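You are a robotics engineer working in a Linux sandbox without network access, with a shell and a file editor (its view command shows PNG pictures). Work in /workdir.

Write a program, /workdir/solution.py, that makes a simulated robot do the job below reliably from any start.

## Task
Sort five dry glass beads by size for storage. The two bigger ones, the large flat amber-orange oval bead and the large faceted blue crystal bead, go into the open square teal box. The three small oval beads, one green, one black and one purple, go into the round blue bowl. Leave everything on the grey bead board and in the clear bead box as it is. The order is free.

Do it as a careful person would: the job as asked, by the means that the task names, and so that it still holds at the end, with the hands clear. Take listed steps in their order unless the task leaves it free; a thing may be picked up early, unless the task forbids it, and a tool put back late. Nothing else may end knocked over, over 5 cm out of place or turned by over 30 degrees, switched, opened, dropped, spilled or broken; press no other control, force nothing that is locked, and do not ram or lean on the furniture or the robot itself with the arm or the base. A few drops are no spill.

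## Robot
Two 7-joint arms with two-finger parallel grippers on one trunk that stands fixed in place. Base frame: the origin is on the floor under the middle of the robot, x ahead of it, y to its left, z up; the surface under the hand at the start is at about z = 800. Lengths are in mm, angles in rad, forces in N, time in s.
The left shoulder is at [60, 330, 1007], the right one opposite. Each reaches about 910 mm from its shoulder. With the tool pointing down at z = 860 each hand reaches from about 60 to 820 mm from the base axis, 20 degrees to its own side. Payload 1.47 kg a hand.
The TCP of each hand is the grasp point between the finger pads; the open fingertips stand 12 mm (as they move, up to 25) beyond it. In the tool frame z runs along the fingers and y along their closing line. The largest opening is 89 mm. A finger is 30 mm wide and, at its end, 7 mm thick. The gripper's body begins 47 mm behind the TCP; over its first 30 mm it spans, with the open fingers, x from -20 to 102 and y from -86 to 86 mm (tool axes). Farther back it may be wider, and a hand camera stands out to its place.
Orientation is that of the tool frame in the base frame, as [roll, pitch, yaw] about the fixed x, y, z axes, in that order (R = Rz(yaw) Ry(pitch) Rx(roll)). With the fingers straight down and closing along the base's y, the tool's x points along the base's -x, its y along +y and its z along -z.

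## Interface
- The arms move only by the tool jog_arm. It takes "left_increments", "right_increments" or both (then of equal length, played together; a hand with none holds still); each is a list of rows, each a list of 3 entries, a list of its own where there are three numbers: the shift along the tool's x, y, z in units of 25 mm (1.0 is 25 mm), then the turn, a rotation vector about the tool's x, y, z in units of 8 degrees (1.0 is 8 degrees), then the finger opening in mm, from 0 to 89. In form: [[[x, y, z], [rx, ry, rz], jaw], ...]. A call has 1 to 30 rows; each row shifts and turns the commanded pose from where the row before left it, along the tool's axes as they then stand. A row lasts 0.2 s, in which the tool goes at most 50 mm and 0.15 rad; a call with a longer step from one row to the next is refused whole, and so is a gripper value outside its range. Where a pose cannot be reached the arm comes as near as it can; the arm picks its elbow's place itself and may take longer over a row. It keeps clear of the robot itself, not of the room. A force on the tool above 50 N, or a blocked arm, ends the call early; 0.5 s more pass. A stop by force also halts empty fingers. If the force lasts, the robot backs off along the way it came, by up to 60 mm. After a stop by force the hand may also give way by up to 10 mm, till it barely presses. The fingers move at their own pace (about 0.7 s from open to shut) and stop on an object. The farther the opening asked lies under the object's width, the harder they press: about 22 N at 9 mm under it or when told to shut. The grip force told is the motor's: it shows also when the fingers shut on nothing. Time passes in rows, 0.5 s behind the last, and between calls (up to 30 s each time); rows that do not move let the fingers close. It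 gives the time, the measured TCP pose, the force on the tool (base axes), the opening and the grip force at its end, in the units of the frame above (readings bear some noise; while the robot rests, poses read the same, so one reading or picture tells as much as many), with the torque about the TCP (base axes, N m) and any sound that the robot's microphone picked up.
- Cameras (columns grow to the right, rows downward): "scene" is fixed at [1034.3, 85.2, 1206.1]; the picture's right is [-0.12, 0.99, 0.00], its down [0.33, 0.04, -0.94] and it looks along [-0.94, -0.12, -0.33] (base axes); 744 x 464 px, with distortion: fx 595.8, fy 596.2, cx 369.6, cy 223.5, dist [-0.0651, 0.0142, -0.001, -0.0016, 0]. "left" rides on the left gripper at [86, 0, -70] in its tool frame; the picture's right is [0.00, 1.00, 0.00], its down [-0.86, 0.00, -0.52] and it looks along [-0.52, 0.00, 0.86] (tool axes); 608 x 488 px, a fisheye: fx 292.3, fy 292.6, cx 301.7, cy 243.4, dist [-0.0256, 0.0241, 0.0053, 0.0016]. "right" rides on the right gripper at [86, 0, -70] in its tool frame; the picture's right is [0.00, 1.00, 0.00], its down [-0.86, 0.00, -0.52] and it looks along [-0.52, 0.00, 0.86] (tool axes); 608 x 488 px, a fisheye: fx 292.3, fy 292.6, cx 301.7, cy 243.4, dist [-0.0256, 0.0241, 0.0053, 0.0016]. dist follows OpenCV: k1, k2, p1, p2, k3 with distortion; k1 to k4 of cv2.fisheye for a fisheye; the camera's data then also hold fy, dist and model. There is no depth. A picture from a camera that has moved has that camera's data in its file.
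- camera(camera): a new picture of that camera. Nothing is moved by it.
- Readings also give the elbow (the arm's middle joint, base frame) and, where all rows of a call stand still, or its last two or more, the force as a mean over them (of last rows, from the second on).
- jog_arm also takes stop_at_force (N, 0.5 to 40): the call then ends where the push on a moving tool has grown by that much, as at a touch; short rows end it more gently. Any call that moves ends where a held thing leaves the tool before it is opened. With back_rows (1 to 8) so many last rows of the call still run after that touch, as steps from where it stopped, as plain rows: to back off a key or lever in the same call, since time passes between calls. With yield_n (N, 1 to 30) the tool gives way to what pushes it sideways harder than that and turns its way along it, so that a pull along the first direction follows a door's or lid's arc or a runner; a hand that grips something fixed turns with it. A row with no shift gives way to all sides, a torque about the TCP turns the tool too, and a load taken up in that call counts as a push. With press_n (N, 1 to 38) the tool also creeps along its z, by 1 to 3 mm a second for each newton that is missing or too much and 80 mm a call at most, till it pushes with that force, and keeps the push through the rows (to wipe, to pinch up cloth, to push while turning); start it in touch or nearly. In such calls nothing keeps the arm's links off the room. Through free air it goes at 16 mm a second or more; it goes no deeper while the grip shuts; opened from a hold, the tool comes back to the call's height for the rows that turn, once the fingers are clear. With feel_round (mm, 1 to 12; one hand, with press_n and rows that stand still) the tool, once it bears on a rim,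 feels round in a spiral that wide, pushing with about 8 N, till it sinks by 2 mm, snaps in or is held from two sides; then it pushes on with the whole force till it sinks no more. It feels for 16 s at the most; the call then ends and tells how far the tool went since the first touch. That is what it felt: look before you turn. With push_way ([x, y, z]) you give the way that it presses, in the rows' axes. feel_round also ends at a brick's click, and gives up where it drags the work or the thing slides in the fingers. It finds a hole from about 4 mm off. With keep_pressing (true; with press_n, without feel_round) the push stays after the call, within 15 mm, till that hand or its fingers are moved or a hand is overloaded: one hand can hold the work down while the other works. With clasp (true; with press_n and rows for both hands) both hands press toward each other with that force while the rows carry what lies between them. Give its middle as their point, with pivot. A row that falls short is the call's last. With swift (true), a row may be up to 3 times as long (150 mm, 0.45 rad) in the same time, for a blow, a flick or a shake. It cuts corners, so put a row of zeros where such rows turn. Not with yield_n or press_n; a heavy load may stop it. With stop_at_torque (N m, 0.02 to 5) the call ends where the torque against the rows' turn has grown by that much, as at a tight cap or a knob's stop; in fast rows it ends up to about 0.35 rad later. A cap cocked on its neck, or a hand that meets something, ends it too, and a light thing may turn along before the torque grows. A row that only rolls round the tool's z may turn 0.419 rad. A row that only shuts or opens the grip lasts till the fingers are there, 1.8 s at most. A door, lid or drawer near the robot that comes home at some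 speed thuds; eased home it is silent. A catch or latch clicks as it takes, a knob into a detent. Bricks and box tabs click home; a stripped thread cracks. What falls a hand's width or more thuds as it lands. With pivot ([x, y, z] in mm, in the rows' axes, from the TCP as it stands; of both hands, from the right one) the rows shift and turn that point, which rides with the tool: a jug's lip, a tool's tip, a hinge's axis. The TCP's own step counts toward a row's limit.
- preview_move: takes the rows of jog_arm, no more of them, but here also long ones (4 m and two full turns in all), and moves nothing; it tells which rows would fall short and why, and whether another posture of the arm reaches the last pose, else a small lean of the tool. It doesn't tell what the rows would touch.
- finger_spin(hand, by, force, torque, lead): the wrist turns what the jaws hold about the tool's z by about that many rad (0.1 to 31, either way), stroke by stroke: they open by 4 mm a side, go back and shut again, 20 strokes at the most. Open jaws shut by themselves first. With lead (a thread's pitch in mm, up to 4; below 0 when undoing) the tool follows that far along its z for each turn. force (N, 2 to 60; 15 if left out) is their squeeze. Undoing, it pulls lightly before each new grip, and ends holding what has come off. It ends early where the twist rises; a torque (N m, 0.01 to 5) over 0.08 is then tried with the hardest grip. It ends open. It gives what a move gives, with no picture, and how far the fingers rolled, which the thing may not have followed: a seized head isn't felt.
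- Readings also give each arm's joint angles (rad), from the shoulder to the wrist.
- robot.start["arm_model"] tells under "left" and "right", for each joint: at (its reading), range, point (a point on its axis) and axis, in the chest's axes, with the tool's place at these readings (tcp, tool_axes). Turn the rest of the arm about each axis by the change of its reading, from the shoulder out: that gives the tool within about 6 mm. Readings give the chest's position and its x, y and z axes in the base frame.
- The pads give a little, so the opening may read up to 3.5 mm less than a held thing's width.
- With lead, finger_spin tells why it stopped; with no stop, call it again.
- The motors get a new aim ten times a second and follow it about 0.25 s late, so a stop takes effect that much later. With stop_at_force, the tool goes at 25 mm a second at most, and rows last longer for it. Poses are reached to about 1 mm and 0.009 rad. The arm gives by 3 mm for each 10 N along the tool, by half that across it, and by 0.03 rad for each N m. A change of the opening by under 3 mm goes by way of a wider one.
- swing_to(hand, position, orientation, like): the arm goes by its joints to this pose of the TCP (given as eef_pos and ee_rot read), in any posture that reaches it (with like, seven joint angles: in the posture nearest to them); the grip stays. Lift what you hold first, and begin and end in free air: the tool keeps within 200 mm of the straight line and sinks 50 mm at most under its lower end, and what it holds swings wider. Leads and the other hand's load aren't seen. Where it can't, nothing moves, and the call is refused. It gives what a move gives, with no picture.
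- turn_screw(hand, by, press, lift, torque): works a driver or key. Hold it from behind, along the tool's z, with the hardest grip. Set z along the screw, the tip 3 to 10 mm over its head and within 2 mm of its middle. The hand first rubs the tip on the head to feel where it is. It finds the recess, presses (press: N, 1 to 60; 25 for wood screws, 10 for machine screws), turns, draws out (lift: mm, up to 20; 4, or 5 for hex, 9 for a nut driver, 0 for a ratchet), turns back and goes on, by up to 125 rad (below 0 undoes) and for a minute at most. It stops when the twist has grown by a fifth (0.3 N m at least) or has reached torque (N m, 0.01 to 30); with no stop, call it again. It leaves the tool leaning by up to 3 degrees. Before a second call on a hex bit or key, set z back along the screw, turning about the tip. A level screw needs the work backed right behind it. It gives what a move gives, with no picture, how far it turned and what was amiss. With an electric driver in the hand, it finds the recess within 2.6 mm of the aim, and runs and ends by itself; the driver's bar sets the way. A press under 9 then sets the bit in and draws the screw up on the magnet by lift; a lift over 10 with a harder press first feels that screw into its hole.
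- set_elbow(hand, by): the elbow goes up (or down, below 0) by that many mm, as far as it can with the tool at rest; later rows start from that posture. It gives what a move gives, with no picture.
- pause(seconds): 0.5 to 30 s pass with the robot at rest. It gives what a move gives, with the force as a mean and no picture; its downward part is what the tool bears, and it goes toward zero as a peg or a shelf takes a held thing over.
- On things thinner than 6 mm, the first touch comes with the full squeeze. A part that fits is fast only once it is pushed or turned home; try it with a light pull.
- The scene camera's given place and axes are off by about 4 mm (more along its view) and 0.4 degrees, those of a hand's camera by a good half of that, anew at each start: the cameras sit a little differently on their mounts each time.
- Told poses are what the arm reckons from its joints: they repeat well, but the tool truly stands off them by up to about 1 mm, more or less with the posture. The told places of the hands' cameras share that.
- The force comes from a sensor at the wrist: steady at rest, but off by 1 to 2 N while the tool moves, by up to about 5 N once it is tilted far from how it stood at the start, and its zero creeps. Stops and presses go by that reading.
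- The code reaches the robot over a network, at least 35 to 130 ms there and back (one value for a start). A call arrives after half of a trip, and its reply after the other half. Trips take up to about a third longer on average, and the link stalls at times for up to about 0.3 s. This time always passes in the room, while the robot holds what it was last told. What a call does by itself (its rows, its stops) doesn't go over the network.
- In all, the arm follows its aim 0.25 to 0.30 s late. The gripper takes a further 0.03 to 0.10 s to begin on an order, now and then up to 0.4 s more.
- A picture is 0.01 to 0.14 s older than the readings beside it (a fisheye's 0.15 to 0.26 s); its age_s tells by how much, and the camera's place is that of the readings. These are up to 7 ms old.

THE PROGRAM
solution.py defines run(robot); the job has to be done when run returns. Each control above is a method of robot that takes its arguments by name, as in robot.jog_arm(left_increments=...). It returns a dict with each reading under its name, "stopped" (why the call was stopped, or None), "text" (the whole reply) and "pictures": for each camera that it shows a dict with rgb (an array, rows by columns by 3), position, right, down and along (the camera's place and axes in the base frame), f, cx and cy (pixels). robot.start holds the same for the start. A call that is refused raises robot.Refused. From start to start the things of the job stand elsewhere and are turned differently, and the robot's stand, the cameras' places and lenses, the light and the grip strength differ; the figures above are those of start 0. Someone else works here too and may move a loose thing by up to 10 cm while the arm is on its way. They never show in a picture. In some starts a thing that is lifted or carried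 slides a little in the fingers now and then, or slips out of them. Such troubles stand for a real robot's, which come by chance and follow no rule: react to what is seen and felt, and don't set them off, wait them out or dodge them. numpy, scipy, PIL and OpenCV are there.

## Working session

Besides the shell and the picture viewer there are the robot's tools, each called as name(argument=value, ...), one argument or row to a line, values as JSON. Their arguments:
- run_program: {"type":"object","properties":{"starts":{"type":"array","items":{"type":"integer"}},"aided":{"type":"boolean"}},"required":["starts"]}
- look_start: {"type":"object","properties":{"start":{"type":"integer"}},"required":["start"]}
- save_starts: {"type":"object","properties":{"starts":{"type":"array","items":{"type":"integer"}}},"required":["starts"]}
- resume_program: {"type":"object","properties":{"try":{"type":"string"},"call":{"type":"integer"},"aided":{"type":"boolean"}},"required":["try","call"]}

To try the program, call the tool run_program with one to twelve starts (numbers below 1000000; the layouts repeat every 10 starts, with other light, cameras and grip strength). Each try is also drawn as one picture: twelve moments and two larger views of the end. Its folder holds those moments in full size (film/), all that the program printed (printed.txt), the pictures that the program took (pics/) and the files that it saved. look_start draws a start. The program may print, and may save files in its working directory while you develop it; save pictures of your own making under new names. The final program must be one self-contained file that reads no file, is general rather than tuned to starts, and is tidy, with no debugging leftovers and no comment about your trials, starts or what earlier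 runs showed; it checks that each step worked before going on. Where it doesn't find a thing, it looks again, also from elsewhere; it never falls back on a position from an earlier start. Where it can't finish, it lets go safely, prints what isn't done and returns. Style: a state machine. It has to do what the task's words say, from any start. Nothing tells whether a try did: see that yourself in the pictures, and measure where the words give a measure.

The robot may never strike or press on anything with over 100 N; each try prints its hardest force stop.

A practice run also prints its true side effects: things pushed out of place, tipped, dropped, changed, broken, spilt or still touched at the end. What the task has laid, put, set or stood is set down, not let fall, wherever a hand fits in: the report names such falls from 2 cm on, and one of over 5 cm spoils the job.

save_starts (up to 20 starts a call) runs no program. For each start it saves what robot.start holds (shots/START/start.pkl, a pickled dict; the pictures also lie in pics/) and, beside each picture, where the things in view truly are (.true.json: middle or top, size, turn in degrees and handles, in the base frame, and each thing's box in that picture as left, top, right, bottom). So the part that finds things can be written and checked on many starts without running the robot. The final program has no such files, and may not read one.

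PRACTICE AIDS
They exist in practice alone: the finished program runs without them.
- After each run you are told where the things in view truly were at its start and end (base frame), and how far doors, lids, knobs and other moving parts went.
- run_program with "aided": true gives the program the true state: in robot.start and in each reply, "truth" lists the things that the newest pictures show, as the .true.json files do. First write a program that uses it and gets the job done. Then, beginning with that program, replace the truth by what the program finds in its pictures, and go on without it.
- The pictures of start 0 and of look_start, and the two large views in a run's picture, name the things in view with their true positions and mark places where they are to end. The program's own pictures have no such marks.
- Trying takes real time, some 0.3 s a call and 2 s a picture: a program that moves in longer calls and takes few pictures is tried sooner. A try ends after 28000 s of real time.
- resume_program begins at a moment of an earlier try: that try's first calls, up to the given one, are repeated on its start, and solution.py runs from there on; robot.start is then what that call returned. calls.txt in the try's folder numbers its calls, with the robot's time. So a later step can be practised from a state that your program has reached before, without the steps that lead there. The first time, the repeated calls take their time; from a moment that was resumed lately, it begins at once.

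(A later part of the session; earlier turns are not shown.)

```bash
cd /workdir && wc -l core.py devtail.py && cat core.py
```

```text
  963 core.py
   50 devtail.py
 1013 total
"""Sorts five glass beads by size: the two big ones into the teal box, the three small ones into the blue bowl.

A state machine (Sorter) works through the beads one by one. All places come from the hand cameras,
whose pictures are laid flat on level planes; heights are confirmed by a light touch.
Lengths are in mm and angles in rad. A height is taken from the table top, a z from the floor.
"""
import math
from collections import Counter
from dataclasses import dataclass
from enum import Enum, auto

import cv2
import numpy as np
from scipy import ndimage
from scipy.spatial.transform import Rotation

TABLE = 800.0
AREA_MIDDLE, AREA_HALF = np.array([480.0, 0.0]), np.array([320.0, 560.0])  # what is searched
BOWL_RADIUS, BOX_HALF = 49.5, 39.5
RIM = {"bowl": 41.0, "box": 32.0}
FLOOR = {"table": 0.0, "bowl": 7.0, "box": 3.5}

CAMERA_MOUNT = np.array([86.0, 0.0, -70.0])
CAMERA_AXES = np.array([[0.0, 1.0, 0.0], [-0.855, 0.0, -0.518], [-0.518, 0.0, 0.855]])
OPEN = 89.0
SURVEY_Z, SEARCH_Z, HOVER_Z, CARRY_Z = 1020.0, 940.0, 900.0, 874.0
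TOUCH_FORCE = 2.5
MAX_TRIES = 8


# ---------------------------------------------------------------- things and geometry

@dataclass(frozen=True)
class Kind:
    """A bead: the size of its glass, the radius of all of it, and its tint (log G/R, log B/G)."""
    name: str
    goal: str
    length: float
    width: float
    height: float
    radius: float
    tint: tuple


KINDS = (
    Kind("green", "bowl", 14, 12, 10, 7, (0.68, -0.25)),
    Kind("black", "bowl", 14, 12, 10, 7, (0.0, 0.0)),
    Kind("purple", "bowl", 14, 12, 10, 7, (-0.42, 0.70)),
    Kind("amber", "box", 27, 21, 9, 13, (-0.73, -0.53)),
    Kind("crystal", "box", 15, 12, 12, 19, (0.27, 0.27)),  # a wire hoop stands out from it
)


@dataclass
class Bead:
    kind: Kind
    xy: np.ndarray
    angle: float
    place: str
    score: float


@dataclass
class Vessel:
    name: str
    xy: np.ndarray
    angle: float
    score: float

    def spread(self, xy):
        """Distance from the middle, 1 at the rim."""
        if self.name == "bowl":
            return distance(xy, self.xy) / BOWL_RADIUS
        return np.abs((xy - self.xy) @ turn(self.angle)).max(axis=-1) / BOX_HALF

    def relief(self, xy):
        """Height of the vessel's surface, 0 beside it."""
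        spread, floor, rim = self.spread(xy), FLOOR[self.name], RIM[self.name]
        wall = np.minimum(spread / 0.95, 1.0) ** 4.5 if self.name == "bowl" else spread > 0.95
        return np.where(spread < 1.02, floor + (rim - floor) * wall, 0.0)


def turn(angle):
    c, s = math.cos(angle), math.sin(angle)
    return np.array([[c, -s], [s, c]])


def ahead(heading):
    return turn(heading)[:, 0]


def distance(a, b):
    return np.linalg.norm(np.subtract(a, b), axis=-1)


def ramp(value, zero, one):
    return np.clip((value - zero) / (one - zero), 0.0, 1.0)


def lattice(half, cell):
    return np.stack(np.meshgrid(*[np.arange(-h, h + cell / 2, cell) for h in half], indexing="ij"), -1)


def fingertip(opening):
    """How far the fingertips stand beyond the TCP; they swing on links as they shut."""
    return math.sqrt(55.0 ** 2 - (opening / 2 - 9.0) ** 2) - 30.0


def finger_underside(opening, margin):
    """Points under both fingers, along and across the hand, and their heights over the fingertips."""
    points = lattice((15 + margin, opening / 2 + 26 + margin), 2.0).reshape(-1, 2)
    outward = np.abs(points[:, 1]) - opening / 2 - margin
    return points, np.select([outward <= 7, outward <= 16], [0.0, 8.0], 20.0 + 0.8 * outward)


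# ---------------------------------------------------------------- pictures

def ring(inner, outer):
    n = math.ceil(outer)
    radius = np.hypot(*np.mgrid[-n:n + 1, -n:n + 1])
    return ((radius >= inner) & (radius <= outer)).astype(np.uint8)


def peak(values):
    return np.unravel_index(np.argmax(values), values.shape)


def mean_over(values, valid, kernel):
    """Mean of the valid values under a sliding kernel, and the share of the kernel that is valid."""
    kernel = kernel.astype(np.float32) / kernel.sum()
    share, total = (cv2.filter2D(m.astype(np.float32), -1, kernel, borderType=cv2.BORDER_CONSTANT)
                    for m in (valid, values * valid))
    return total / np.maximum(share, 0.05), share


@dataclass
class Plan:
    """A picture laid flat on a level plane: tints a and b, log brightness, and the place of each cell."""
    a: np.ndarray
    b: np.ndarray
    light: np.ndarray
    valid: np.ndarray
    xy: np.ndarray
    cell: float


class View:
    """A picture of a hand's fisheye camera, with its colours taken relative to the pale table."""

    def __init__(self, picture, opening, mount_error):
        self.lens = picture
        self.mount_error = mount_error
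        axes = np.array([picture[key] for key in ("right", "down", "along")], float)
        self.position = np.asarray(picture["position"], float) + mount_error[:3] @ axes
        self.axes = Rotation.from_rotvec(mount_error[3:] @ axes).apply(axes)
        self.altitude = self.position[2] - TABLE
        rgb = cv2.GaussianBlur(np.asarray(picture["rgb"], np.float32), (0, 0), 0.6) + 4.0
        self.unhidden = self._unhidden(rgb.shape[:2], opening)
        self.rgb = rgb / self._table_colour(rgb)

    def _pixels(self, rays):
        x, y, z = np.moveaxis(rays, -1, 0)
        radius = np.hypot(x, y) + 1e-9
        theta = np.arctan2(radius, z)
        k, t2 = self.lens["dist"], theta ** 2
        scale = theta * (1 + t2 * (k[0] + t2 * (k[1] + t2 * (k[2] + t2 * k[3])))) / radius
        return self.lens["cx"] + self.lens["f"] * scale * x, self.lens["cy"] + self.lens["fy"] * scale * y

    def _unhidden(self, shape, opening):
        """The pixels that are neither behind the hand's own gripper nor outside the lens."""
        rows, cols = np.indices(shape)
        mask = (np.hypot(cols - self.lens["cx"], rows - self.lens["cy"]) < 1.06 * self.lens["f"]).astype(np.uint8)
        pad, tip = opening / 2, fingertip(opening)
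        blocks = [((-40, 40), (-70, 70), (-60, -41))]
        for side in (-1, 1):
            blocks.append(((-18, 18), (side * (pad - 3), side * (pad + 15)), (tip - 45, tip + 2)))
            blocks.append(((-18, 18), (side * (pad - 4), side * (pad + 48)), (-60, tip - 36)))
        if opening < 29:
            blocks.append(((-18, 18), (-pad, pad), (-60, tip + 2)))
        for block in blocks:
            points = np.stack(np.meshgrid(*[np.linspace(*span, 6) for span in block]), -1).reshape(-1, 3)
            outline = np.stack(self._pixels((points - CAMERA_MOUNT) @ CAMERA_AXES.T), -1).astype(np.int32)
            cv2.fillConvexPoly(mask, cv2.convexHull(outline), 0)
        return mask

    def _table_colour(self, rgb):
        """The colour that the lit table has, or would have, at each pixel."""
        small, seen = rgb[::4, ::4], self.unhidden[::4, ::4] > 0
        level = small.mean(axis=2)
        bright = seen & (level > 0.6 * np.percentile(level[seen], 90))
        pale = bright & (np.ptp(np.log(small), axis=2) < 0.5)
        overall = np.median(small[pale if pale.any() else bright], axis=0)
        ratio = np.log(small / overall)
        pale = (pale & (np.ptp(ratio, axis=2) < 0.25) & (ratio.mean(axis=2) > -0.3)).astype(np.float32)
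        total = cv2.GaussianBlur(small * pale[..., None], (0, 0), 10) + 0.03 * overall
        local = total / (cv2.GaussianBlur(pale, (0, 0), 10) + 0.03)[..., None]
        return cv2.resize(local.astype(np.float32), rgb.shape[1::-1])

    def slant(self, xy, height=0.0):
        """How far the line of sight to these places runs sideways for each mm that it sinks."""
        return (xy - self.position[:2]) / (self.altitude - height)

    def grain(self, xy):
        """The length on the table that one pixel covers at these places."""
        return self.altitude * (1 + np.sum(self.slant(xy) ** 2, axis=-1)) / self.lens["f"]

    def plan(self, middle, half, height, cell, angle=0.0):
        xy = lattice(np.broadcast_to(half, 2), cell) @ turn(angle).T + middle
        rays = np.dstack([xy - self.position[:2], np.full(xy.shape[:2], height - self.altitude)])
        u, v = (p.astype(np.float32) for p in self._pixels(rays @ self.axes.T))
        rgb = cv2.remap(self.rgb, u, v, cv2.INTER_LINEAR, borderMode=cv2.BORDER_REPLICATE)
        red, green, blue = np.moveaxis(np.log(rgb), -1, 0)
        valid = (cv2.remap(self.unhidden, u, v, cv2.INTER_NEAREST) > 0) & (self.grain(xy) < 3.2)
        return Plan(green - red, blue - green, (red + green + blue) / 3, valid, xy, cell)

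    def overview(self, height, cell):
        """A plan of as much of the searched area as this view can show."""
        low = np.maximum(self.position[:2] - 2 * self.altitude, AREA_MIDDLE - AREA_HALF)
        high = np.minimum(self.position[:2] + 2 * self.altitude, AREA_MIDDLE + AREA_HALF)
        return self.plan((low + high) / 2, np.maximum((high - low) / 2, 60), height, cell)

    def covered(self, xy, height, vessel):
        """Which of these places lie behind the vessel."""
        foot = 0.75 if vessel.name == "bowl" else 1.0
        slant = self.slant(xy, height)
        return np.any([vessel.spread(xy - slant * (RIM[vessel.name] * k - height)) < 0.03 + foot + (1 - foot) * k
                       for k in (0.2, 0.6, 1.0)], axis=0)


# ---------------------------------------------------------------- finding the vessels

def find_bowl(view):
    """In the plane of its rim the bowl is a light blue disc."""
    def blue(plan):
        return ramp(plan.a, 0.06, 0.18) * ramp(plan.a, 0.62, 0.48) * ramp(plan.b - 0.45 * plan.a, 0.12, 0.04)

    plan = view.overview(RIM["bowl"], 2.0)
    inside, share = mean_over(blue(plan), plan.valid, ring(0, BOWL_RADIUS / 2))
    around, _ = mean_over(blue(plan), plan.valid, ring(BOWL_RADIUS / 2 + 1, BOWL_RADIUS / 2 + 6))
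    rough = (inside - around) * (share > 0.4)
    middle = plan.xy[peak(rough)]

    plan = view.plan(middle, 72, RIM["bowl"], 1.0)
    inside, share = mean_over(blue(plan), plan.valid, ring(BOWL_RADIUS - 5, BOWL_RADIUS))
    around, _ = mean_over(blue(plan), plan.valid, ring(BOWL_RADIUS, BOWL_RADIUS + 5))
    fine = (inside - around) * (distance(plan.xy, middle) < 15)
    score = min(rough.max(), 1.3 * fine.max()) * ramp(share[peak(fine)], 0.3, 0.6)
    return Vessel("bowl", plan.xy[peak(fine)], 0.0, float(score))


def fit_box(view, middle, reach, angle, cell):
    """The best square of edges, teal outside and white inside, with this angle near this place."""
    plan = view.plan(middle, reach + BOX_HALF + 8, RIM["box"], cell, angle)
    half, near, far = (round(d / cell) for d in (BOX_HALF, 1.5, 4.0))
    tint = np.clip(plan.a, 0.0, 0.35)
    valid = cv2.erode(plan.valid.astype(np.uint8), np.ones((2 * far + 1, 2 * far + 1), np.uint8))
    total, shown, weakest = 0.0, 0.0, 0.4
    for axis in (0, 1):
        line = np.expand_dims(np.ones(2 * half - 3), axis)
        step = np.maximum(*[np.abs(np.roll(plan.light, k, axis) - plan.light) for k in (near, -near)])
        for out in (1, -1):
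            rim = np.maximum(tint, np.roll(tint, -out * near, axis)) - np.roll(tint, out * near, axis)
            response = 0.6 * ramp(step, 0.03, 0.3) + np.clip(rim / 0.2, -1, 1) - np.roll(tint, out * far, axis) / 0.35
            side, share = (np.roll(m, -out * half, axis) for m in mean_over(response, valid, line))
            total, shown = total + side * share, shown + share
            weakest = np.minimum(weakest, np.where(share > 0.4, side, 1.0))
    fit = (total / np.maximum(shown, 2.6) + 0.5 * weakest) * ramp(shown, 1.6, 2.4)
    fit[np.abs((plan.xy - middle) @ turn(angle)).max(axis=-1) > reach] = -1
    return Vessel("box", plan.xy[peak(fit)], angle, float(fit.max()))


def find_box(view):
    """Fits the box's rim wherever some teal shows."""
    plan = view.overview(RIM["box"], 2.0)
    teal = ramp(plan.a, 0.25, 0.45) * ramp(np.abs(plan.b), 0.2, 0.1) * ramp(plan.b - 0.2 * plan.a, 0.04, -0.02)
    amount = cv2.filter2D((teal * plan.valid).astype(np.float32), -1, ring(0, 25).astype(np.float32))
    best = Vessel("box", AREA_MIDDLE, 0.0, 0.0)
    for _ in range(3):
        if amount.max() < 3:
            break
        middle = plan.xy[peak(amount)]
        amount[distance(plan.xy, middle) < 110] = 0
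        rough = max((fit_box(view, middle, 85, angle, 1.5) for angle in np.radians(range(0, 90, 4))),
                    key=lambda box: box.score)
        fine = [fit_box(view, rough.xy, 6, rough.angle + d, 0.75) for d in np.radians(range(-4, 5))]
        best = max(fine + [best], key=lambda box: box.score)
    return best


# ---------------------------------------------------------------- finding the beads

def bare_table(plan):
    """The large, smooth and pale stretches of a plan, with holes of a bead's size filled."""
    light = cv2.GaussianBlur(plan.light, (0, 0), 1.0 / plan.cell)
    slope = np.hypot(*np.gradient(light, plan.cell))
    plain = plan.valid & (light > -0.5) & (np.hypot(plan.a, plan.b) < 0.2) & (slope < 0.035)
    plain = cv2.morphologyEx(plain.astype(np.uint8), cv2.MORPH_OPEN, ring(0, 3 / plan.cell))

    def patches_over(mask, area):
        labels, _ = ndimage.label(mask)
        return (np.bincount(labels.ravel()) * plan.cell ** 2 > area)[labels] & (labels > 0)

    return ~patches_over(~patches_over(plain, 9000), 1500)


def likeness(plan, kind):
    """How much each cell looks like the glass of this bead: 0 for its ground, about 1 for the bead."""
    if kind.name == "black":
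        darker = cv2.morphologyEx(plan.light, cv2.MORPH_CLOSE, ring(0, 11 / plan.cell)) - plan.light
        darkness = np.minimum(ramp(-plan.light, 0.7, 1.7), ramp(darker, 0.0, 0.5))
        return 1.2 * darkness * ramp(np.hypot(plan.a, plan.b), 0.45, 0.2)
    a, b = kind.tint
    strength = (plan.a * a + plan.b * b) / (a * a + b * b)
    aside = np.abs(plan.a * b - plan.b * a) / (a * a + b * b)
    strictness = {"green": 1.8, "crystal": 1.2}.get(kind.name, 0.6)
    return np.clip(strength - strictness * aside, 0.0, 1.2) * ramp(-plan.light, 0.15, 0.45)


def blackness(plan, patch, xy, place):
    """Tells a black bead from a shadow or a dark corner: it is darker than what lies all round it."""
    light = np.median(plan.light[patch])
    around = np.abs(distance(plan.xy, xy) - 12) < 2
    least, usual = np.percentile(plan.light[around], (20, 50)) - light
    if place == "bowl":
        return ramp(-light, 1.25, 1.55) * ramp(usual, 0.1, 0.35) * ramp(np.median(plan.a[patch]), 0.32, 0.2)
    return ramp(-light, 0.95, 1.3) * ramp(least, 0.25, 0.65)


def measure_bead(view, kind, near, place):
    """Measures the patch of this bead's colour at a place; the score falls where its shape is wrong."""
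    height = FLOOR[place] + kind.height / 2
    plan = view.plan(near, kind.length / 2 + 14, height, 0.5)
    like = cv2.GaussianBlur(likeness(plan, kind), (0, 0), 1.0)
    core = distance(plan.xy, near) < 0.3 * kind.width
    level = np.percentile(like[core], 70)
< truncated lines 340-643 >
...cross the bead's narrow side where there is room, else turned, shifted or less open."""
    kind, floor = bead.kind, FLOOR[bead.place]
    shifts = np.array([0.0, -4.0, 4.0, -8.0, 8.0])
    options = []
    for opening, tightness in ((max(kind.width + 18, 2 * kind.radius + 10), 0.0), (kind.length + 8, 4.0)):
        tips, lift = finger_underside(opening, 3.0)
        tips = tips[(lift == 0) & (np.abs(tips[:, 1]) > opening / 2)]
        for heading in arm.headings:
            places = bead.xy + shifts[:, None] * ahead(heading)
            cost = tightness + np.abs(shifts) / 3 + 0.6 * abs(heading - arm.heading) + 0.3 * abs(heading)
            cost += 6 * math.sin(heading - bead.angle) ** 2
            for margin, weight in ((0.0, 3.0), (3.0, 0.6), (7.0, 0.2)):
                cost += weight * np.clip(world.rest_height(places, heading, opening, margin, kind) - floor, 0, 15)
            if bead.place == "table":
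                cost += 12 * (~world.ground.is_bare(places[:, None] + tips @ turn(heading).T)).mean(axis=1)
            options.append((cost.min(), Spot(places[cost.argmin()], heading, opening, floor)))
    return min(options, key=lambda option: option[0])[1]


def plan_set_down(world, arm, kind):
    """The spot where the bead gets lowest, clear of the walls and of other beads, with room left for more."""
    vessel, opening = world.vessels[kind.goal], arm.opening + 6
    others = [b for b in world.beads.values() if b.place == vessel.name and b.kind is not kind]
    more_to_come = len(others) + 1 < sum(k.goal == kind.goal for k in KINDS)
    if vessel.name == "box":
        headings = [h for h in vessel.angle + np.arange(-4, 4) * math.pi / 2 if -0.1 < h * arm.side < 3.2]
        offsets = lattice((16, 4), 2.0).reshape(-1, 2)
    else:
        headings = [arm.heading] + list(arm.headings[1::6])
        offsets = lattice((15, 15), 3.0).reshape(-1, 2)
    options = []
    for heading in headings:
        places = vessel.xy + offsets @ turn(heading).T
        floor = vessel.relief(places)
        rests = [np.maximum(world.rest_height(places, heading, opening, m, kind), floor) for m in (0.0, 2.0, 5.0)]
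        cost = sum(w * (rest - floor) for w, rest in zip((0.5, 0.5, 0.2), rests)) + 1.5 * abs(heading - arm.heading)
        for other in others:
            cost += 2 * np.maximum((kind.length + other.kind.length) / 2 + 4 - distance(places, other.xy), 0)
        if vessel.name == "box":
            cost += 0.5 * np.abs(offsets[:, 1]) + np.maximum(np.abs(offsets[:, 0]) + kind.radius + 6 - BOX_HALF, 0)
        if more_to_come:
            cost += 1.2 * np.maximum(14 - np.linalg.norm(offsets, axis=1), 0)
        best = cost.argmin()
        options.append((cost[best], Spot(places[best], heading, opening, max(rests[0][best], floor[best] + 1) + 0.5)))
    return min(options, key=lambda option: option[0])[1]


def plan_route(world, start, end, goal):
    """A waypoint that keeps a carried bead over bare table: off the board, the edge and the other vessel."""
    waypoints = (start + end) / 2 + lattice((140, 140), 20.0).reshape(-1, 2)
    cost = np.zeros(len(waypoints))
    for point in (start, end):
        path = point + np.linspace(0, 1, 40)[:, None, None] * (waypoints - point)
        risk = 1 - world.ground.share_around(path)
        for vessel in world.vessels.values():
            risk = np.where(vessel.spread(path) < 1.4, float(vessel.name != goal), risk)
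        cost += distance(waypoints, point) * (1 + 4 * risk.mean(axis=0))
    return waypoints[np.argmin(cost + 0.01 * distance(waypoints, (start + end) / 2))]


# ---------------------------------------------------------------- the state machine

class State(Enum):
    SURVEY = auto()
    CHOOSE = auto()
    SEARCH = auto()
    AIM = auto()
    GRASP = auto()
    CARRY = auto()
    LINE_UP = auto()
    SET_DOWN = auto()
    CHECK = auto()
    PUT_BACK = auto()
    VERIFY = auto()
    FINISH = auto()
    DONE = auto()


class Sorter:
    """Each state is the method of its name, which returns the next state."""

    def __init__(self, robot):
        self.robot = robot
        self.world = World()
        self.arms = (Arm(robot, "right"), Arm(robot, "left"))
        self.kind = None            # the bead in work
        self.spot = None            # where the fingers go down next
        self.picked_at = None
        self.last_trace = None      # where the bead in work was last seen or held
        self.table_z = TABLE        # as last felt
        self.blocked = 0            # set-downs of this bead that met something early
        self.tries = Counter()
        self.stored = set()
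        self.verifications = 0

    def run(self):
        state, refusals = State.SURVEY, 0
        while state is not State.DONE:
            try:
                state = getattr(self, state.name.lower())()
            except self.robot.Refused as reason:
                print(f"The robot refused a call: {reason}")
                refusals += 1
                if refusals > 4:
                    break
                state = State.PUT_BACK if self.arm.holds() else State.CHOOSE if refusals < 3 else State.FINISH
        for kind in KINDS:
            if kind not in self.stored:
                print(f"Not done: the {kind.name} bead was not seen in the {kind.goal}.")
        if len(self.stored) == len(KINDS):
            print("Done: the three small beads are in the bowl and the two big ones in the box.")

    # ---- helpers

    def look(self, arm):
        wanted = [k for k in KINDS if k not in self.stored and (k.name not in self.world.beads or k is self.kind)]
        if arm.holds():
            wanted = [k for k in wanted if k is not self.kind]
        picture = self.robot.camera(camera=arm.hand)["pictures"][arm.hand]
        self.world.take_in(arm.hand, picture, arm.opening, wanted)

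    def use_arm_for(self, *places):
        """Takes the arm that reaches these places best, and gets the other out of its way."""
        def strain(arm):
            return max(distance(place, arm.shoulder) for place in places) - 60 * (arm is self.arm)

        self.arm, other = sorted(self.arms, key=strain)
        other.park()

    def look_at(self, xy, z, heading):
        """Looks with the camera a little short of a place, so that the fingers do not hide it."""
        self.arm.travel(xy + 26 * ahead(heading), z, heading, OPEN)
        self.look(self.arm)

    def look_into(self, name, kinds):
        """Looks into a vessel, from up to three sides, and returns those of the beads that show in it."""
        shown = set()
        sides = sorted(self.arm.side * np.radians([10, 90, 170]), key=lambda h: abs(h - self.arm.heading))
        for heading in [self.arm.heading] + sides[1:]:
            self.look_at(self.world.vessels[name].xy, HOVER_Z, heading)
            shown |= {k for k in kinds if k.name in self.world.fresh and self.world.beads[k.name].place == name}
            if len(shown) == len(kinds):
                break
        return shown

    def lost(self):
        """The bead is not where it was thought to be."""
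        bead = self.world.beads.get(self.kind.name)
        self.last_trace = bead.xy if bead else self.arm.xy
        self.world.forget(self.kind.name)
        return State.CHOOSE

    # ---- states

    def survey(self):
        for arm in self.arms:
            arm.travel((420.0, 190.0 * arm.side), SURVEY_Z, 0.0, OPEN)
        for arm in self.arms:
            self.look(arm)
        return State.CHOOSE

    def choose(self):
        waiting = [k for k in KINDS if k not in self.stored and self.tries[k] < MAX_TRIES]
        if not waiting:
            return State.VERIFY
        if self.kind not in waiting:
            self.kind, self.last_trace = waiting[0], None
        bead, vessel = self.world.beads.get(self.kind.name), self.world.vessels.get(self.kind.goal)
        if not (bead and vessel):
            return State.SEARCH
        self.tries[self.kind] += 1
        self.use_arm_for(bead.xy, vessel.xy)
        return State.CHECK if bead.place == self.kind.goal else State.AIM

    def search(self):
        """Looks round the bead's last trace, then round the vessels, then over the whole table."""
        world = self.world
        trace = AREA_MIDDLE if self.last_trace is None else self.last_trace
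        views = [] if self.last_trace is None else [(trace, SEARCH_Z, 10), (trace, SURVEY_Z, 100)]
        views += [(np.array([400.0, y]), SURVEY_Z, 0) for y in sorted((-190, 190), key=lambda y: abs(y - trace[1]))]
        views += [(v.xy, SEARCH_Z, side) for v in world.vessels.values() for side in (10, 90, 170)]
        views += [(np.array([x, y]), SEARCH_Z, 10) for y in (-380, -200, 0, 200, 380) for x in (330.0, 470.0, 610.0)]
        for xy, z, side in views:
            self.use_arm_for(xy)
            self.look_at(xy, z, self.arm.side * math.radians(side))
            if self.kind.name in world.beads and self.kind.goal in world.vessels:
                return State.CHOOSE
        self.tries[self.kind] = MAX_TRIES
        return State.CHOOSE

    def aim(self):
        """Closes in on the bead until two near looks in a row show it at rest in the same place."""
        arm, world, name = self.arm, self.world, self.kind.name
        for attempt in range(6):
            before = world.beads[name]
            spot = plan_grasp(world, arm, before)
            near = attempt > 0 and distance(arm.xy, spot.xy) < 25
            if not arm.travel(spot.xy, CARRY_Z if near else HOVER_Z, spot.heading, spot.opening):
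                return State.CHOOSE
            self.look(arm)
            if name not in world.fresh:
                return self.lost()
            bead = world.beads[name]
            if bead.place == self.kind.goal:
                return State.CHECK
            if near and distance(bead.xy, before.xy) < 4:
                self.spot = plan_grasp(world, arm, bead)
                return State.GRASP
        return State.CHOOSE

    def grasp(self):
        """Feels for the surface beside the bead, shuts just above it and lifts."""
        arm, spot = self.arm, self.spot
        if not arm.travel(spot.xy, CARRY_Z, spot.heading, spot.opening):
            return State.CHOOSE
        expected = self.table_z + spot.height + fingertip(spot.opening)
        arm.lower(expected - 5)
        if arm.z > expected + 2 + self.tries[self.kind]:
            return State.CHOOSE
        if spot.height == 0 and abs(arm.z - expected) < 2.5:
            self.table_z = arm.z - fingertip(spot.opening)
        arm.move(z=arm.z + 0.9 + fingertip(18.0) - fingertip(spot.opening))
        arm.grip(0)
        if not (arm.holds() and arm.opening < 2 * self.kind.radius + 4):
            arm.grip(spot.opening)
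            return State.CHOOSE
        self.picked_at, self.blocked = Spot(arm.xy, arm.heading, spot.opening, spot.height), 0
        self.world.forget(self.kind.name)
        arm.move(z=CARRY_Z, step=10.0)
        return State.CARRY if arm.holds() else self.lost()

    def carry(self):
        """Takes the bead to its vessel, just over the height of the rims."""
        arm, world = self.arm, self.world
        heading = plan_set_down(world, arm, self.kind).heading
        end = world.vessels[self.kind.goal].xy + 20 * ahead(heading)
        waypoint = plan_route(world, arm.xy, end, self.kind.goal)
        for xy, facing in ((waypoint, (arm.heading + heading) / 2), (end, heading)):
            arm.travel(xy, CARRY_Z, facing, step=20.0)
            if not arm.holds():
                return self.lost()
        return State.LINE_UP

    def line_up(self):
        """Closes in on a spot in the vessel until two looks in a row show the vessel in the same place."""
        arm, world, goal = self.arm, self.world, self.kind.goal
        around = [(-90, 0), (90, 0), (0, 110), (0, -110), (-170, 0)]
        before = None
        for _ in range(12):
            self.look(arm)
            vessel = world.vessels[goal]
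            if goal in world.fresh:
                self.spot = plan_set_down(world, arm, self.kind)
                xy, heading = self.spot.xy, self.spot.heading
                settled = before is not None and distance(vessel.xy, before) < 4
                before = vessel.xy
            elif around:
                xy, heading = vessel.xy + turn(arm.heading) @ around.pop(0), arm.heading
                settled, before = False, None
            else:
                break
            arrived = arm.travel(xy, CARRY_Z, heading, step=20.0)
            if not arm.holds():
                return self.lost()
            if settled and arrived:
                return State.SET_DOWN
        world.vessels.pop(goal)
        return State.PUT_BACK

    def set_down(self):
        """Lowers the bead to the vessel's floor and lets go, unless the hand meets something well above it."""
        arm = self.arm
        z = self.table_z + self.spot.height + fingertip(arm.opening)
        arm.lower(z)
        if arm.holds() and arm.z > z + 8:
            self.blocked += 1
            arm.move(z=CARRY_Z, step=10.0)
            if not arm.holds():
                return self.lost()
            return State.LINE_UP if self.blocked < 4 else State.PUT_BACK
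        arm.grip(self.spot.opening)
        arm.move(z=CARRY_Z + 8, step=10.0)
        self.world.mounts.forget(self.kind.goal)
        self.world.beads[self.kind.name] = Bead(self.kind, self.spot.xy, self.spot.heading, self.kind.goal, 0.0)
        return State.CHECK

    def check(self):
        if not self.look_into(self.kind.goal, [self.kind]):
            return State.CHOOSE if self.kind.name in self.world.fresh else self.lost()
        self.stored.add(self.kind)
        return State.CHOOSE

    def put_back(self):
        """Sets the held bead down where it was picked up."""
        arm, spot = self.arm, self.picked_at
        arm.travel(spot.xy, CARRY_Z, spot.heading, step=20.0)
        if arm.holds():
            arm.lower(self.table_z + spot.height + fingertip(arm.opening))
        arm.grip(spot.opening)
        arm.move(z=CARRY_Z, step=10.0)
        return self.lost()

    def verify(self):
        """Looks into both vessels once more; a bead that no longer shows there is taken up again."""
        self.verifications += 1
        self.kind, complete = None, True
        for name in ("box", "bowl"):
            kinds = [k for k in self.stored if k.goal == name]
            if kinds and name in self.world.vessels:
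                self.use_arm_for(self.world.vessels[name].xy)
                for kind in set(kinds) - self.look_into(name, kinds):
                    self.stored.remove(kind)
                    self.world.forget(kind.name)
                    complete = False
        return State.FINISH if complete or self.verifications > 2 else State.CHOOSE

    def finish(self):
        for arm in self.arms:
            arm.park()
        return State.DONE


def run(robot):
    Sorter(robot).run()
```

```bash
cd /workdir && cat devtail.py && ls runs/004_start6 | head -30 && grep SEQ runs/004_start*/trace.txt
```

```text
# ======== development wrapper
import json as _json, traceback as _tb
_JOB = ('faceted crystal bead', 'gift box', 'flat oval glass bead', 'oval bead', 'bead bowl')
class _Spy:
    def __init__(s, robot):
        s._r = robot; s.start = robot.start; s.Refused = robot.Refused; s.log = []; s.f = open('trace.txt', 'w'); s.state = ''; s.last = robot.start; s.n = 0
    def say(s, *a): print(*a, file=s.f, flush=True)
    def jog_arm(s, **kw):
        h = 'left' if 'left_increments' in kw else 'right'
        s.n += 1
        s.last = L = s._r.jog_arm(**kw)
        ex = {k: v for k, v in L.items() if not k.startswith(('left', 'right', 'chest', 'stopped')) and k not in ('t', 'text', 'truth', 'pictures')}
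        s.say(f'  {s.n} {h[0]} t={L["t"]}', L[h + '_eef_pos'], 'yaw', L[h + '_ee_rot'][2], 'w', L[h + '_gripper_width'], 'j7', L[h + '_joint angles'][6], 'F', L[h + '_ft_force'][2], (L['stopped'] or '')[:100].replace('the force on the tool changed by as much as was asked', 'TOUCH'), ex or '')
        return L
    def camera(s, camera):
        s.n += 1
        r = s._r.camera(camera=camera)
        s.log.append(dict(tag=s.state, cam=camera, truth=[t for t in r.get('truth', []) if t['name'] in _JOB], jaw=s.last[camera + '_gripper_width'], t=s.last['t']))
        return r
_NAME = {'green': 'oval bead', 'black': 'oval bead', 'purple': 'oval bead', 'amber': 'flat oval glass bead', 'crystal': 'faceted crystal bead', 'bowl': 'bead bowl', 'box': 'gift box'}
def run(robot):
    spy = _Spy(robot); S = Sorter(spy); seq = []
    def wrap(name):
        f = getattr(S, name)
        def g():
            spy.state = name; seq.append(name + (':' + S.kind.name[:2] if name == 'aim' else ''))
            spy.say('STATE', name, S.kind and S.kind.name, S.arm.hand, S.spot if name in ('grasp', 'set_down') else '')
            return f()
        setattr(S, name, g)
    for st in State:
        if st is not State.DONE: wrap(st.name.lower())
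    look = S.look
    def look2(arm):
        look(arm); out = []
        for n in sorted(S.world.fresh):
            o = S.world.vessels.get(n) or S.world.beads[n]
            e = [distance(o.xy, t['centre'][:2]) for t in spy.log[-1]['truth'] if t['name'] == _NAME[n]]
            out.append(f'{n}{"@" + o.place if hasattr(o, "place") else ""}({o.xy[0]:.0f},{o.xy[1]:.0f}) s{o.score:.2f}' + (f' e{min(e):.1f}' if e else ''))
        spy.say(f'  {spy.n} LOOK', arm.hand[0], '; '.join(out))
    S.look = look2
    try:
        S.run()
    except Exception:
        spy.say(_tb.format_exc()); raise
    finally:
        spy.say('mounts', np.round(S.world.mounts.errors * np.tile([1, 1, 1, 57, 57, 57], 2), 2))
        spy.say('SEQ', ' '.join(seq).replace('grasp carry line_up set_down check choose', 'OK'))
        _json.dump(spy.log, open('log.json', 'w'))
calls.txt
film
film.png
log.json
pics
printed.txt
solution.py
trace.txt
runs/004_start6/trace.txt:SEQ survey choose aim:gr OK aim:bl OK aim:pu grasp choose aim:pu OK aim:am grasp carry line_up put_back choose search choose aim:am grasp carry line_up put_back choose search choose aim:am grasp carry line_up put_back choose search choose aim:am grasp carry line_up put_back choose search choose aim:am grasp carry line_up put_back choose search choose aim:am grasp carry line_up put_back choose search choose aim:am grasp carry line_up put_back choose search choose aim:am grasp carry line_up put_back choose search choose aim:cr OK verify finish
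runs/004_start7/trace.txt:SEQ survey choose aim:gr OK aim:bl OK aim:pu OK aim:am grasp carry line_up put_back choose search choose aim:am grasp carry line_up put_back choose search choose aim:am grasp carry line_up put_back choose search choose aim:am grasp carry line_up put_back choose search choose aim:am grasp carry line_up put_back choose search choose aim:am grasp carry line_up put_back choose search choose aim:am grasp carry line_up put_back choose search choose aim:am grasp carry line_up put_back choose search choose aim:cr choose search choose aim:cr grasp carry line_up choose search choose aim:cr grasp choose aim:cr grasp choose aim:cr grasp choose aim:cr grasp choose aim:cr grasp choose aim:cr grasp choose verify choose search choose check choose verify finish
runs/004_start8/trace.txt:SEQ survey choose aim:gr OK aim:bl OK aim:pu OK aim:am grasp carry line_up put_back choose search choose aim:am grasp carry line_up put_back choose search choose aim:am grasp carry line_up put_back choose search choose aim:am grasp carry line_up put_back choose search choose aim:am grasp carry line_up put_back choose search choose aim:am grasp carry line_up put_back choose search choose aim:am grasp carry line_up put_back choose search choose aim:am grasp carry line_up put_back choose search choose aim:cr OK verify finish
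```

```bash
cd /workdir && sed -n 335,648p core.py
```

```text
    level = np.percentile(like[core], 70)
    patch = like > (0.6 if kind.name == "black" else 0.5) * level
    labels, _ = ndimage.label(ndimage.binary_opening(ndimage.binary_fill_holes(patch), ring(0, 3)))
    if not labels[core].any():
        return Bead(kind, near, 0.0, place, 0.0)
    patch = labels == np.bincount(labels[core & (labels > 0)]).argmax()
    hull = cv2.convexHull(cv2.findNonZero(patch.astype(np.uint8)))
    whole = cv2.fillConvexPoly(np.zeros(patch.shape, np.uint8), hull, 1) > 0
    xy = plan.xy[whole].mean(axis=0)

    # Seen at a slant the bead's height stretches its outline, and blur shrinks it.
    slant, blur = view.slant(xy, height), 2.5 * view.grain(xy)
    values, vectors = np.linalg.eigh(np.cov(plan.xy[whole].T) - np.outer(slant, slant) * kind.height ** 2 / 16)
    width, length = 4 * np.sqrt(np.maximum(values, 0.01))
    misfit = max(kind.width - width - blur, kind.length - length - blur, width - kind.width, length - kind.length)
    score = min(level * (1 + blur / 10), 1.0) * ramp(misfit / kind.width, 0.7, 0.3)
    score *= ramp(patch.sum() / whole.sum(), 0.5, 0.75) * (plan.valid[whole].mean() > 0.9)
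    if kind.name == "black":
        score *= blackness(plan, patch, xy, place)
    return Bead(kind, xy, math.atan2(vectors[1, 1], vectors[0, 1]), place, float(score))


def spot_beads(view, plan, where, place):
    """All that looks like one of the beads among the cells marked in `where`."""
    found = []
    for kind in sorted(KINDS, key=lambda kind: kind.name == "black"):
        like = likeness(plan, kind)
        edge = kind.length / 2 + 3
        inside, share = mean_over(like, plan.valid, ring(0, 0.4 * kind.width / plan.cell))
        around, _ = mean_over(like, plan.valid, ring(edge / plan.cell, (edge + 5) / plan.cell))
        contrast = (inside - around) * (share > 0.9) * where * (1 + view.grain(plan.xy) / 2)
        for _ in range(8):
            if contrast.max() < 0.25:
                break
            near = plan.xy[peak(contrast)]
            bead = measure_bead(view, kind, near, place)
            bead.score *= min(1.0, float(contrast.max()) / 0.6)
            contrast[distance(plan.xy, near) < kind.width] = 0
            if bead.score > 0.4 and all(distance(bead.xy, other.xy) > 7 for other in found):
                found.append(bead)
    return found


def beads_in(view, vessel):
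    height = FLOOR[vessel.name] + 5
    plan = view.plan(vessel.xy, 70, height, 1.0)
    at_rim = plan.xy - view.slant(plan.xy, height) * (RIM[vessel.name] - height)
    where = (vessel.relief(plan.xy) < 18) & (vessel.spread(plan.xy) < 0.92) & (vessel.spread(at_rim) < 0.95)
    return spot_beads(view, plan, where, vessel.name)


def beads_on_table(view, vessels, ground):
    """Only what lies on bare table or in a vessel's shade counts, never what is on a board or tray."""
    plan = view.overview(5.0, 1.0)
    where = ground.share_around(plan.xy) > 0.55
    for vessel in vessels:
        where |= (vessel.spread(plan.xy) < 1.9) & (ground.share_around(plan.xy) > 0.02)
    for vessel in vessels:
        where &= ~view.covered(plan.xy, 5.0, vessel)
    return spot_beads(view, plan, where, "table")


class Ground:
    """A map of where any picture so far has shown bare table."""
    CELL = 2.0

    def __init__(self):
        self.bare = np.zeros(lattice(AREA_HALF, self.CELL).shape[:2], bool)
        self.around = np.zeros(self.bare.shape)

    def add(self, view):
        self.bare |= bare_table(view.plan(AREA_MIDDLE, AREA_HALF, 0.0, self.CELL))
        self.around = mean_over(self.bare, np.ones(self.bare.shape), ring(0, 24 / self.CELL))[0]

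    def _at(self, values, xy):
        index = np.round((xy - AREA_MIDDLE + AREA_HALF) / self.CELL).astype(int)
        return values[tuple(np.moveaxis(np.clip(index, 0, np.subtract(values.shape, 1)), -1, 0))]

    def is_bare(self, xy):
        return self._at(self.bare, xy)

    def share_around(self, xy):
        return self._at(self.around, xy)


class MountErrors:
    """Estimates how each hand camera sits on its mount from things that were seen from several poses."""
    PRIOR = np.tile([2.5, 2.5, 4.0, 0.005, 0.005, 0.005], 2)
    SLOT = {"left": slice(0, 6), "right": slice(6, 12)}

    def __init__(self):
        self.errors = np.zeros(12)
        self.tracks = []
        self.current = {}

    def of(self, hand):
        return self.errors[self.SLOT[hand]].copy()

    def forget(self, name):
        self.current.pop(name, None)

    def add(self, hand, view, name, xy, height):
        ray = np.append(xy - view.position[:2], height - view.altitude)
        onto_plane = np.column_stack([np.eye(2), view.slant(xy, height)])
        effect = np.zeros((2, 12))
        effect[:, self.SLOT[hand]] = onto_plane @ np.vstack([view.axes, np.cross(view.axes, ray)]).T
        raw = xy - effect[:, self.SLOT[hand]] @ view.mount_error
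        track = self.current.get(name)
        if not track or distance(raw + effect @ self.errors, track[-1][0] + track[-1][1] @ self.errors) > 14:
            track = self.current[name] = []
            self.tracks.append(track)
        track.append((raw, effect, 0.7 + view.grain(xy)))

    def solve(self):
        tracks = [[np.array(column) for column in zip(*track)] for track in self.tracks if len(track) > 1]
        for _ in range(4):
            normal, pull = np.diag(self.PRIOR ** -2), np.zeros(12)
            for raw, effect, noise in tracks:
                places = raw + effect @ self.errors
                weight = 1 / (noise ** 2 + distance(places, np.median(places, axis=0)) ** 2 / 2)
                raw, effect = (m - np.average(m, axis=0, weights=weight) for m in (raw, effect))
                normal += np.einsum("n,nki,nkj->ij", weight, effect, effect)
                pull -= np.einsum("n,nki,nk->i", weight, effect, raw)
            self.errors = np.linalg.solve(normal, pull)


class World:
    """What is known of the table. `fresh` names the things that the newest picture showed."""

    def __init__(self):
        self.vessels, self.beads, self.fresh = {}, {}, set()
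        self.ground = Ground()
        self.mounts = MountErrors()

    def take_in(self, hand, picture, opening, wanted):
        """Brings the vessels and the wanted kinds of beads up to date from a picture."""
        view = View(picture, opening, self.mounts.of(hand))
        self.fresh = set()
        self.ground.add(view)
        for vessel in (find_bowl(view), find_box(view)):
            if vessel.score > 0.55:
                self._note_vessel(vessel)
                self.mounts.add(hand, view, vessel.name, vessel.xy, RIM[vessel.name])
        seen = beads_on_table(view, self.vessels.values(), self.ground)
        for vessel in self.vessels.values():
            if vessel.name in self.fresh and view.grain(vessel.xy) < 1.6:
                seen += beads_in(view, vessel)
        for kind in KINDS:
            bead = self._pick(kind, [b for b in seen if b.kind is kind], kind in wanted)
            if bead:
                self.beads[kind.name] = bead
                self.fresh.add(kind.name)
                if bead.place == "table":
                    self.mounts.add(hand, view, kind.name, bead.xy, kind.height / 2)
        self.mounts.solve()

    def _note_vessel(self, vessel):
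        before = self.vessels.get(vessel.name)
        for bead in self.beads.values():
            if before and bead.place == vessel.name:
                bead.xy = bead.xy + vessel.xy - before.xy
        self.vessels[vessel.name] = vessel
        self.fresh.add(vessel.name)

    def _pick(self, kind, candidates, wanted):
        """A bead is taken to be where it was; it is accepted elsewhere only if it is being looked for."""
        before = self.beads.get(kind.name)
        if before:
            reach = 15 if before.place == "table" else 60
            same = [b for b in candidates if b.place == before.place and distance(b.xy, before.xy) < reach]
            if same:
                return max(same, key=lambda b: b.score - distance(b.xy, before.xy) / 100)
        sure = [b for b in candidates if wanted and b.score > 0.55]
        return max(sure, key=lambda b: b.score + 0.2 * (b.place == "table"), default=None)

    def forget(self, name):
        self.beads.pop(name, None)
        self.mounts.forget(name)

    def relief(self, xy, without):
        """Height of whatever stands at these places, leaving out one kind of bead."""
        height = np.zeros(xy.shape[:-1])
        for vessel in self.vessels.values():
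            height = np.maximum(height, vessel.relief(xy))
        for bead in self.beads.values():
            if bead.kind is not without:
                top = FLOOR[bead.place] + bead.kind.height + 1
                height = np.maximum(height, top * (distance(xy, bead.xy) < bead.kind.length / 2))
        return height

    def rest_height(self, xy, heading, opening, margin, without):
        """How low the fingertips can go at these places, with the fingers taken wider by a margin."""
        points, lift = finger_underside(opening, margin)
        return (self.relief(xy[..., None, :] + points @ turn(heading).T, without) - lift).max(axis=-1)


# ---------------------------------------------------------------- the arms

class Arm:
    """One arm with its fingers pointing down. At heading 0 its camera looks along the base's x."""

    def __init__(self, robot, hand):
        self.robot, self.hand = robot, hand
        self.side = 1 if hand == "left" else -1
        self.shoulder = np.array([60.0, 330.0 * self.side])
        self.reply = robot.start
        self.jaw = OPEN

    def _reading(self, name):
        return self.reply[f"{self.hand}_{name}"]

    @property
    def xy(self):
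        return np.array(self._reading("eef_pos")[:2], float)

    @property
    def z(self):
        return float(self._reading("eef_pos")[2])

    @property
    def opening(self):
        return float(self._reading("gripper_width"))

    @property
    def rotation(self):
        return Rotation.from_euler("xyz", self._reading("ee_rot"))

    @property
    def heading(self):
        """Counted in whole turns as the last joint is wound, so that no move runs it into its stop."""
        back = self.rotation.apply((-1.0, 0.0, 0.0))
        heading = math.atan2(back[1], back[0])
        wound = self.side * (self._reading("joint angles")[6] + 2.8)
        return heading + math.tau * round((wound - heading) / math.tau)

    @property
    def headings(self):
        """Half a turn of headings that the wrist reaches with ease."""
        return self.side * np.radians(np.arange(-5, 185, 5))

    def move(self, xy=None, z=None, heading=None, jaw=None, step=35.0, **options):
        """Goes straight to a pose in rows of at most `step`; returns False if it was stopped."""
        start, first = np.append(self.xy, self.z), self.heading
        shift = np.append(self.xy if xy is None else xy, self.z if z is None else z) - start
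        swing = 0.0 if heading is None else heading - first
        self.jaw = self.jaw if jaw is None else float(jaw)
        count = max(1, math.ceil(np.linalg.norm(shift) / step), math.ceil(abs(swing) / 0.125))
        rows, before = [], self.rotation
        for i in range(1, count + 1):
            after = Rotation.from_euler("xyz", (math.pi, 0.0, math.pi + first + swing * i / count))
            rows.append([(before.inv().apply(shift / count) / 25).tolist(),
                         (np.degrees((before.inv() * after).as_rotvec()) / 8).tolist(), self.jaw])
            before = after
        return self._jog(rows, **options)

    def _jog(self, rows, **options):
        for i in range(0, len(rows), 30):
            self.reply = self.robot.jog_arm(**{f"{self.hand}_increments": rows[i:i + 30]}, **options)
            if self.reply["stopped"]:
                return False
        return True

    def grip(self, jaw):
        self.jaw = float(np.clip(jaw, 0.0, OPEN))
        self._jog([[[0, 0, 0], [0, 0, 0], self.jaw]] * 3)

    def holds(self):
        return self.jaw == 0 and self.opening > 5

    def lower(self, z):
        """Sinks slowly toward z; returns True if it touched something on the way."""
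        if self.z > z + 16 and not self.move(z=z + 14, step=4.0, stop_at_force=TOUCH_FORCE):
            return True
        return not self.move(z=z, step=1.5, stop_at_force=TOUCH_FORCE)

    def travel(self, xy, z, heading, jaw=None, step=35.0):
        """Rises clear of the vessels, then goes to a pose; returns True if it got there."""
        if self.z < CARRY_Z - 3:
            self.move(z=CARRY_Z, step=12.0)
        for _ in range(2):
            if not self.move(xy, z, heading, jaw, step):
                return False
            if distance(self.xy, xy) < 3 and abs(self.z - z) < 3 and abs(self.heading - heading) < 0.05:
                return True
        return False

    def park(self):
        place = (380.0, 400.0 * self.side)
        if distance(self.xy, place) > 10:
            self.travel(place, SURVEY_Z, 0.5 * self.side, OPEN)


# ---------------------------------------------------------------- planning

@dataclass
class Spot:
    """Where the fingers go down: their opening there, and the height that the tips are to reach."""
    xy: np.ndarray
    heading: float
    opening: float
    height: float


def plan_grasp(world, arm, bead):
    """Across the bead's narrow side where there is room, else turned, shifted or less open."""
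    kind, floor = bead.kind, FLOOR[bead.place]
    shifts = np.array([0.0, -4.0, 4.0, -8.0, 8.0])
    options = []
    for opening, tightness in ((max(kind.width + 18, 2 * kind.radius + 10), 0.0), (kind.length + 8, 4.0)):
        tips, lift = finger_underside(opening, 3.0)
        tips = tips[(lift == 0) & (np.abs(tips[:, 1]) > opening / 2)]
        for heading in arm.headings:
            places = bead.xy + shifts[:, None] * ahead(heading)
            cost = tightness + np.abs(shifts) / 3 + 0.6 * abs(heading - arm.heading) + 0.3 * abs(heading)
```

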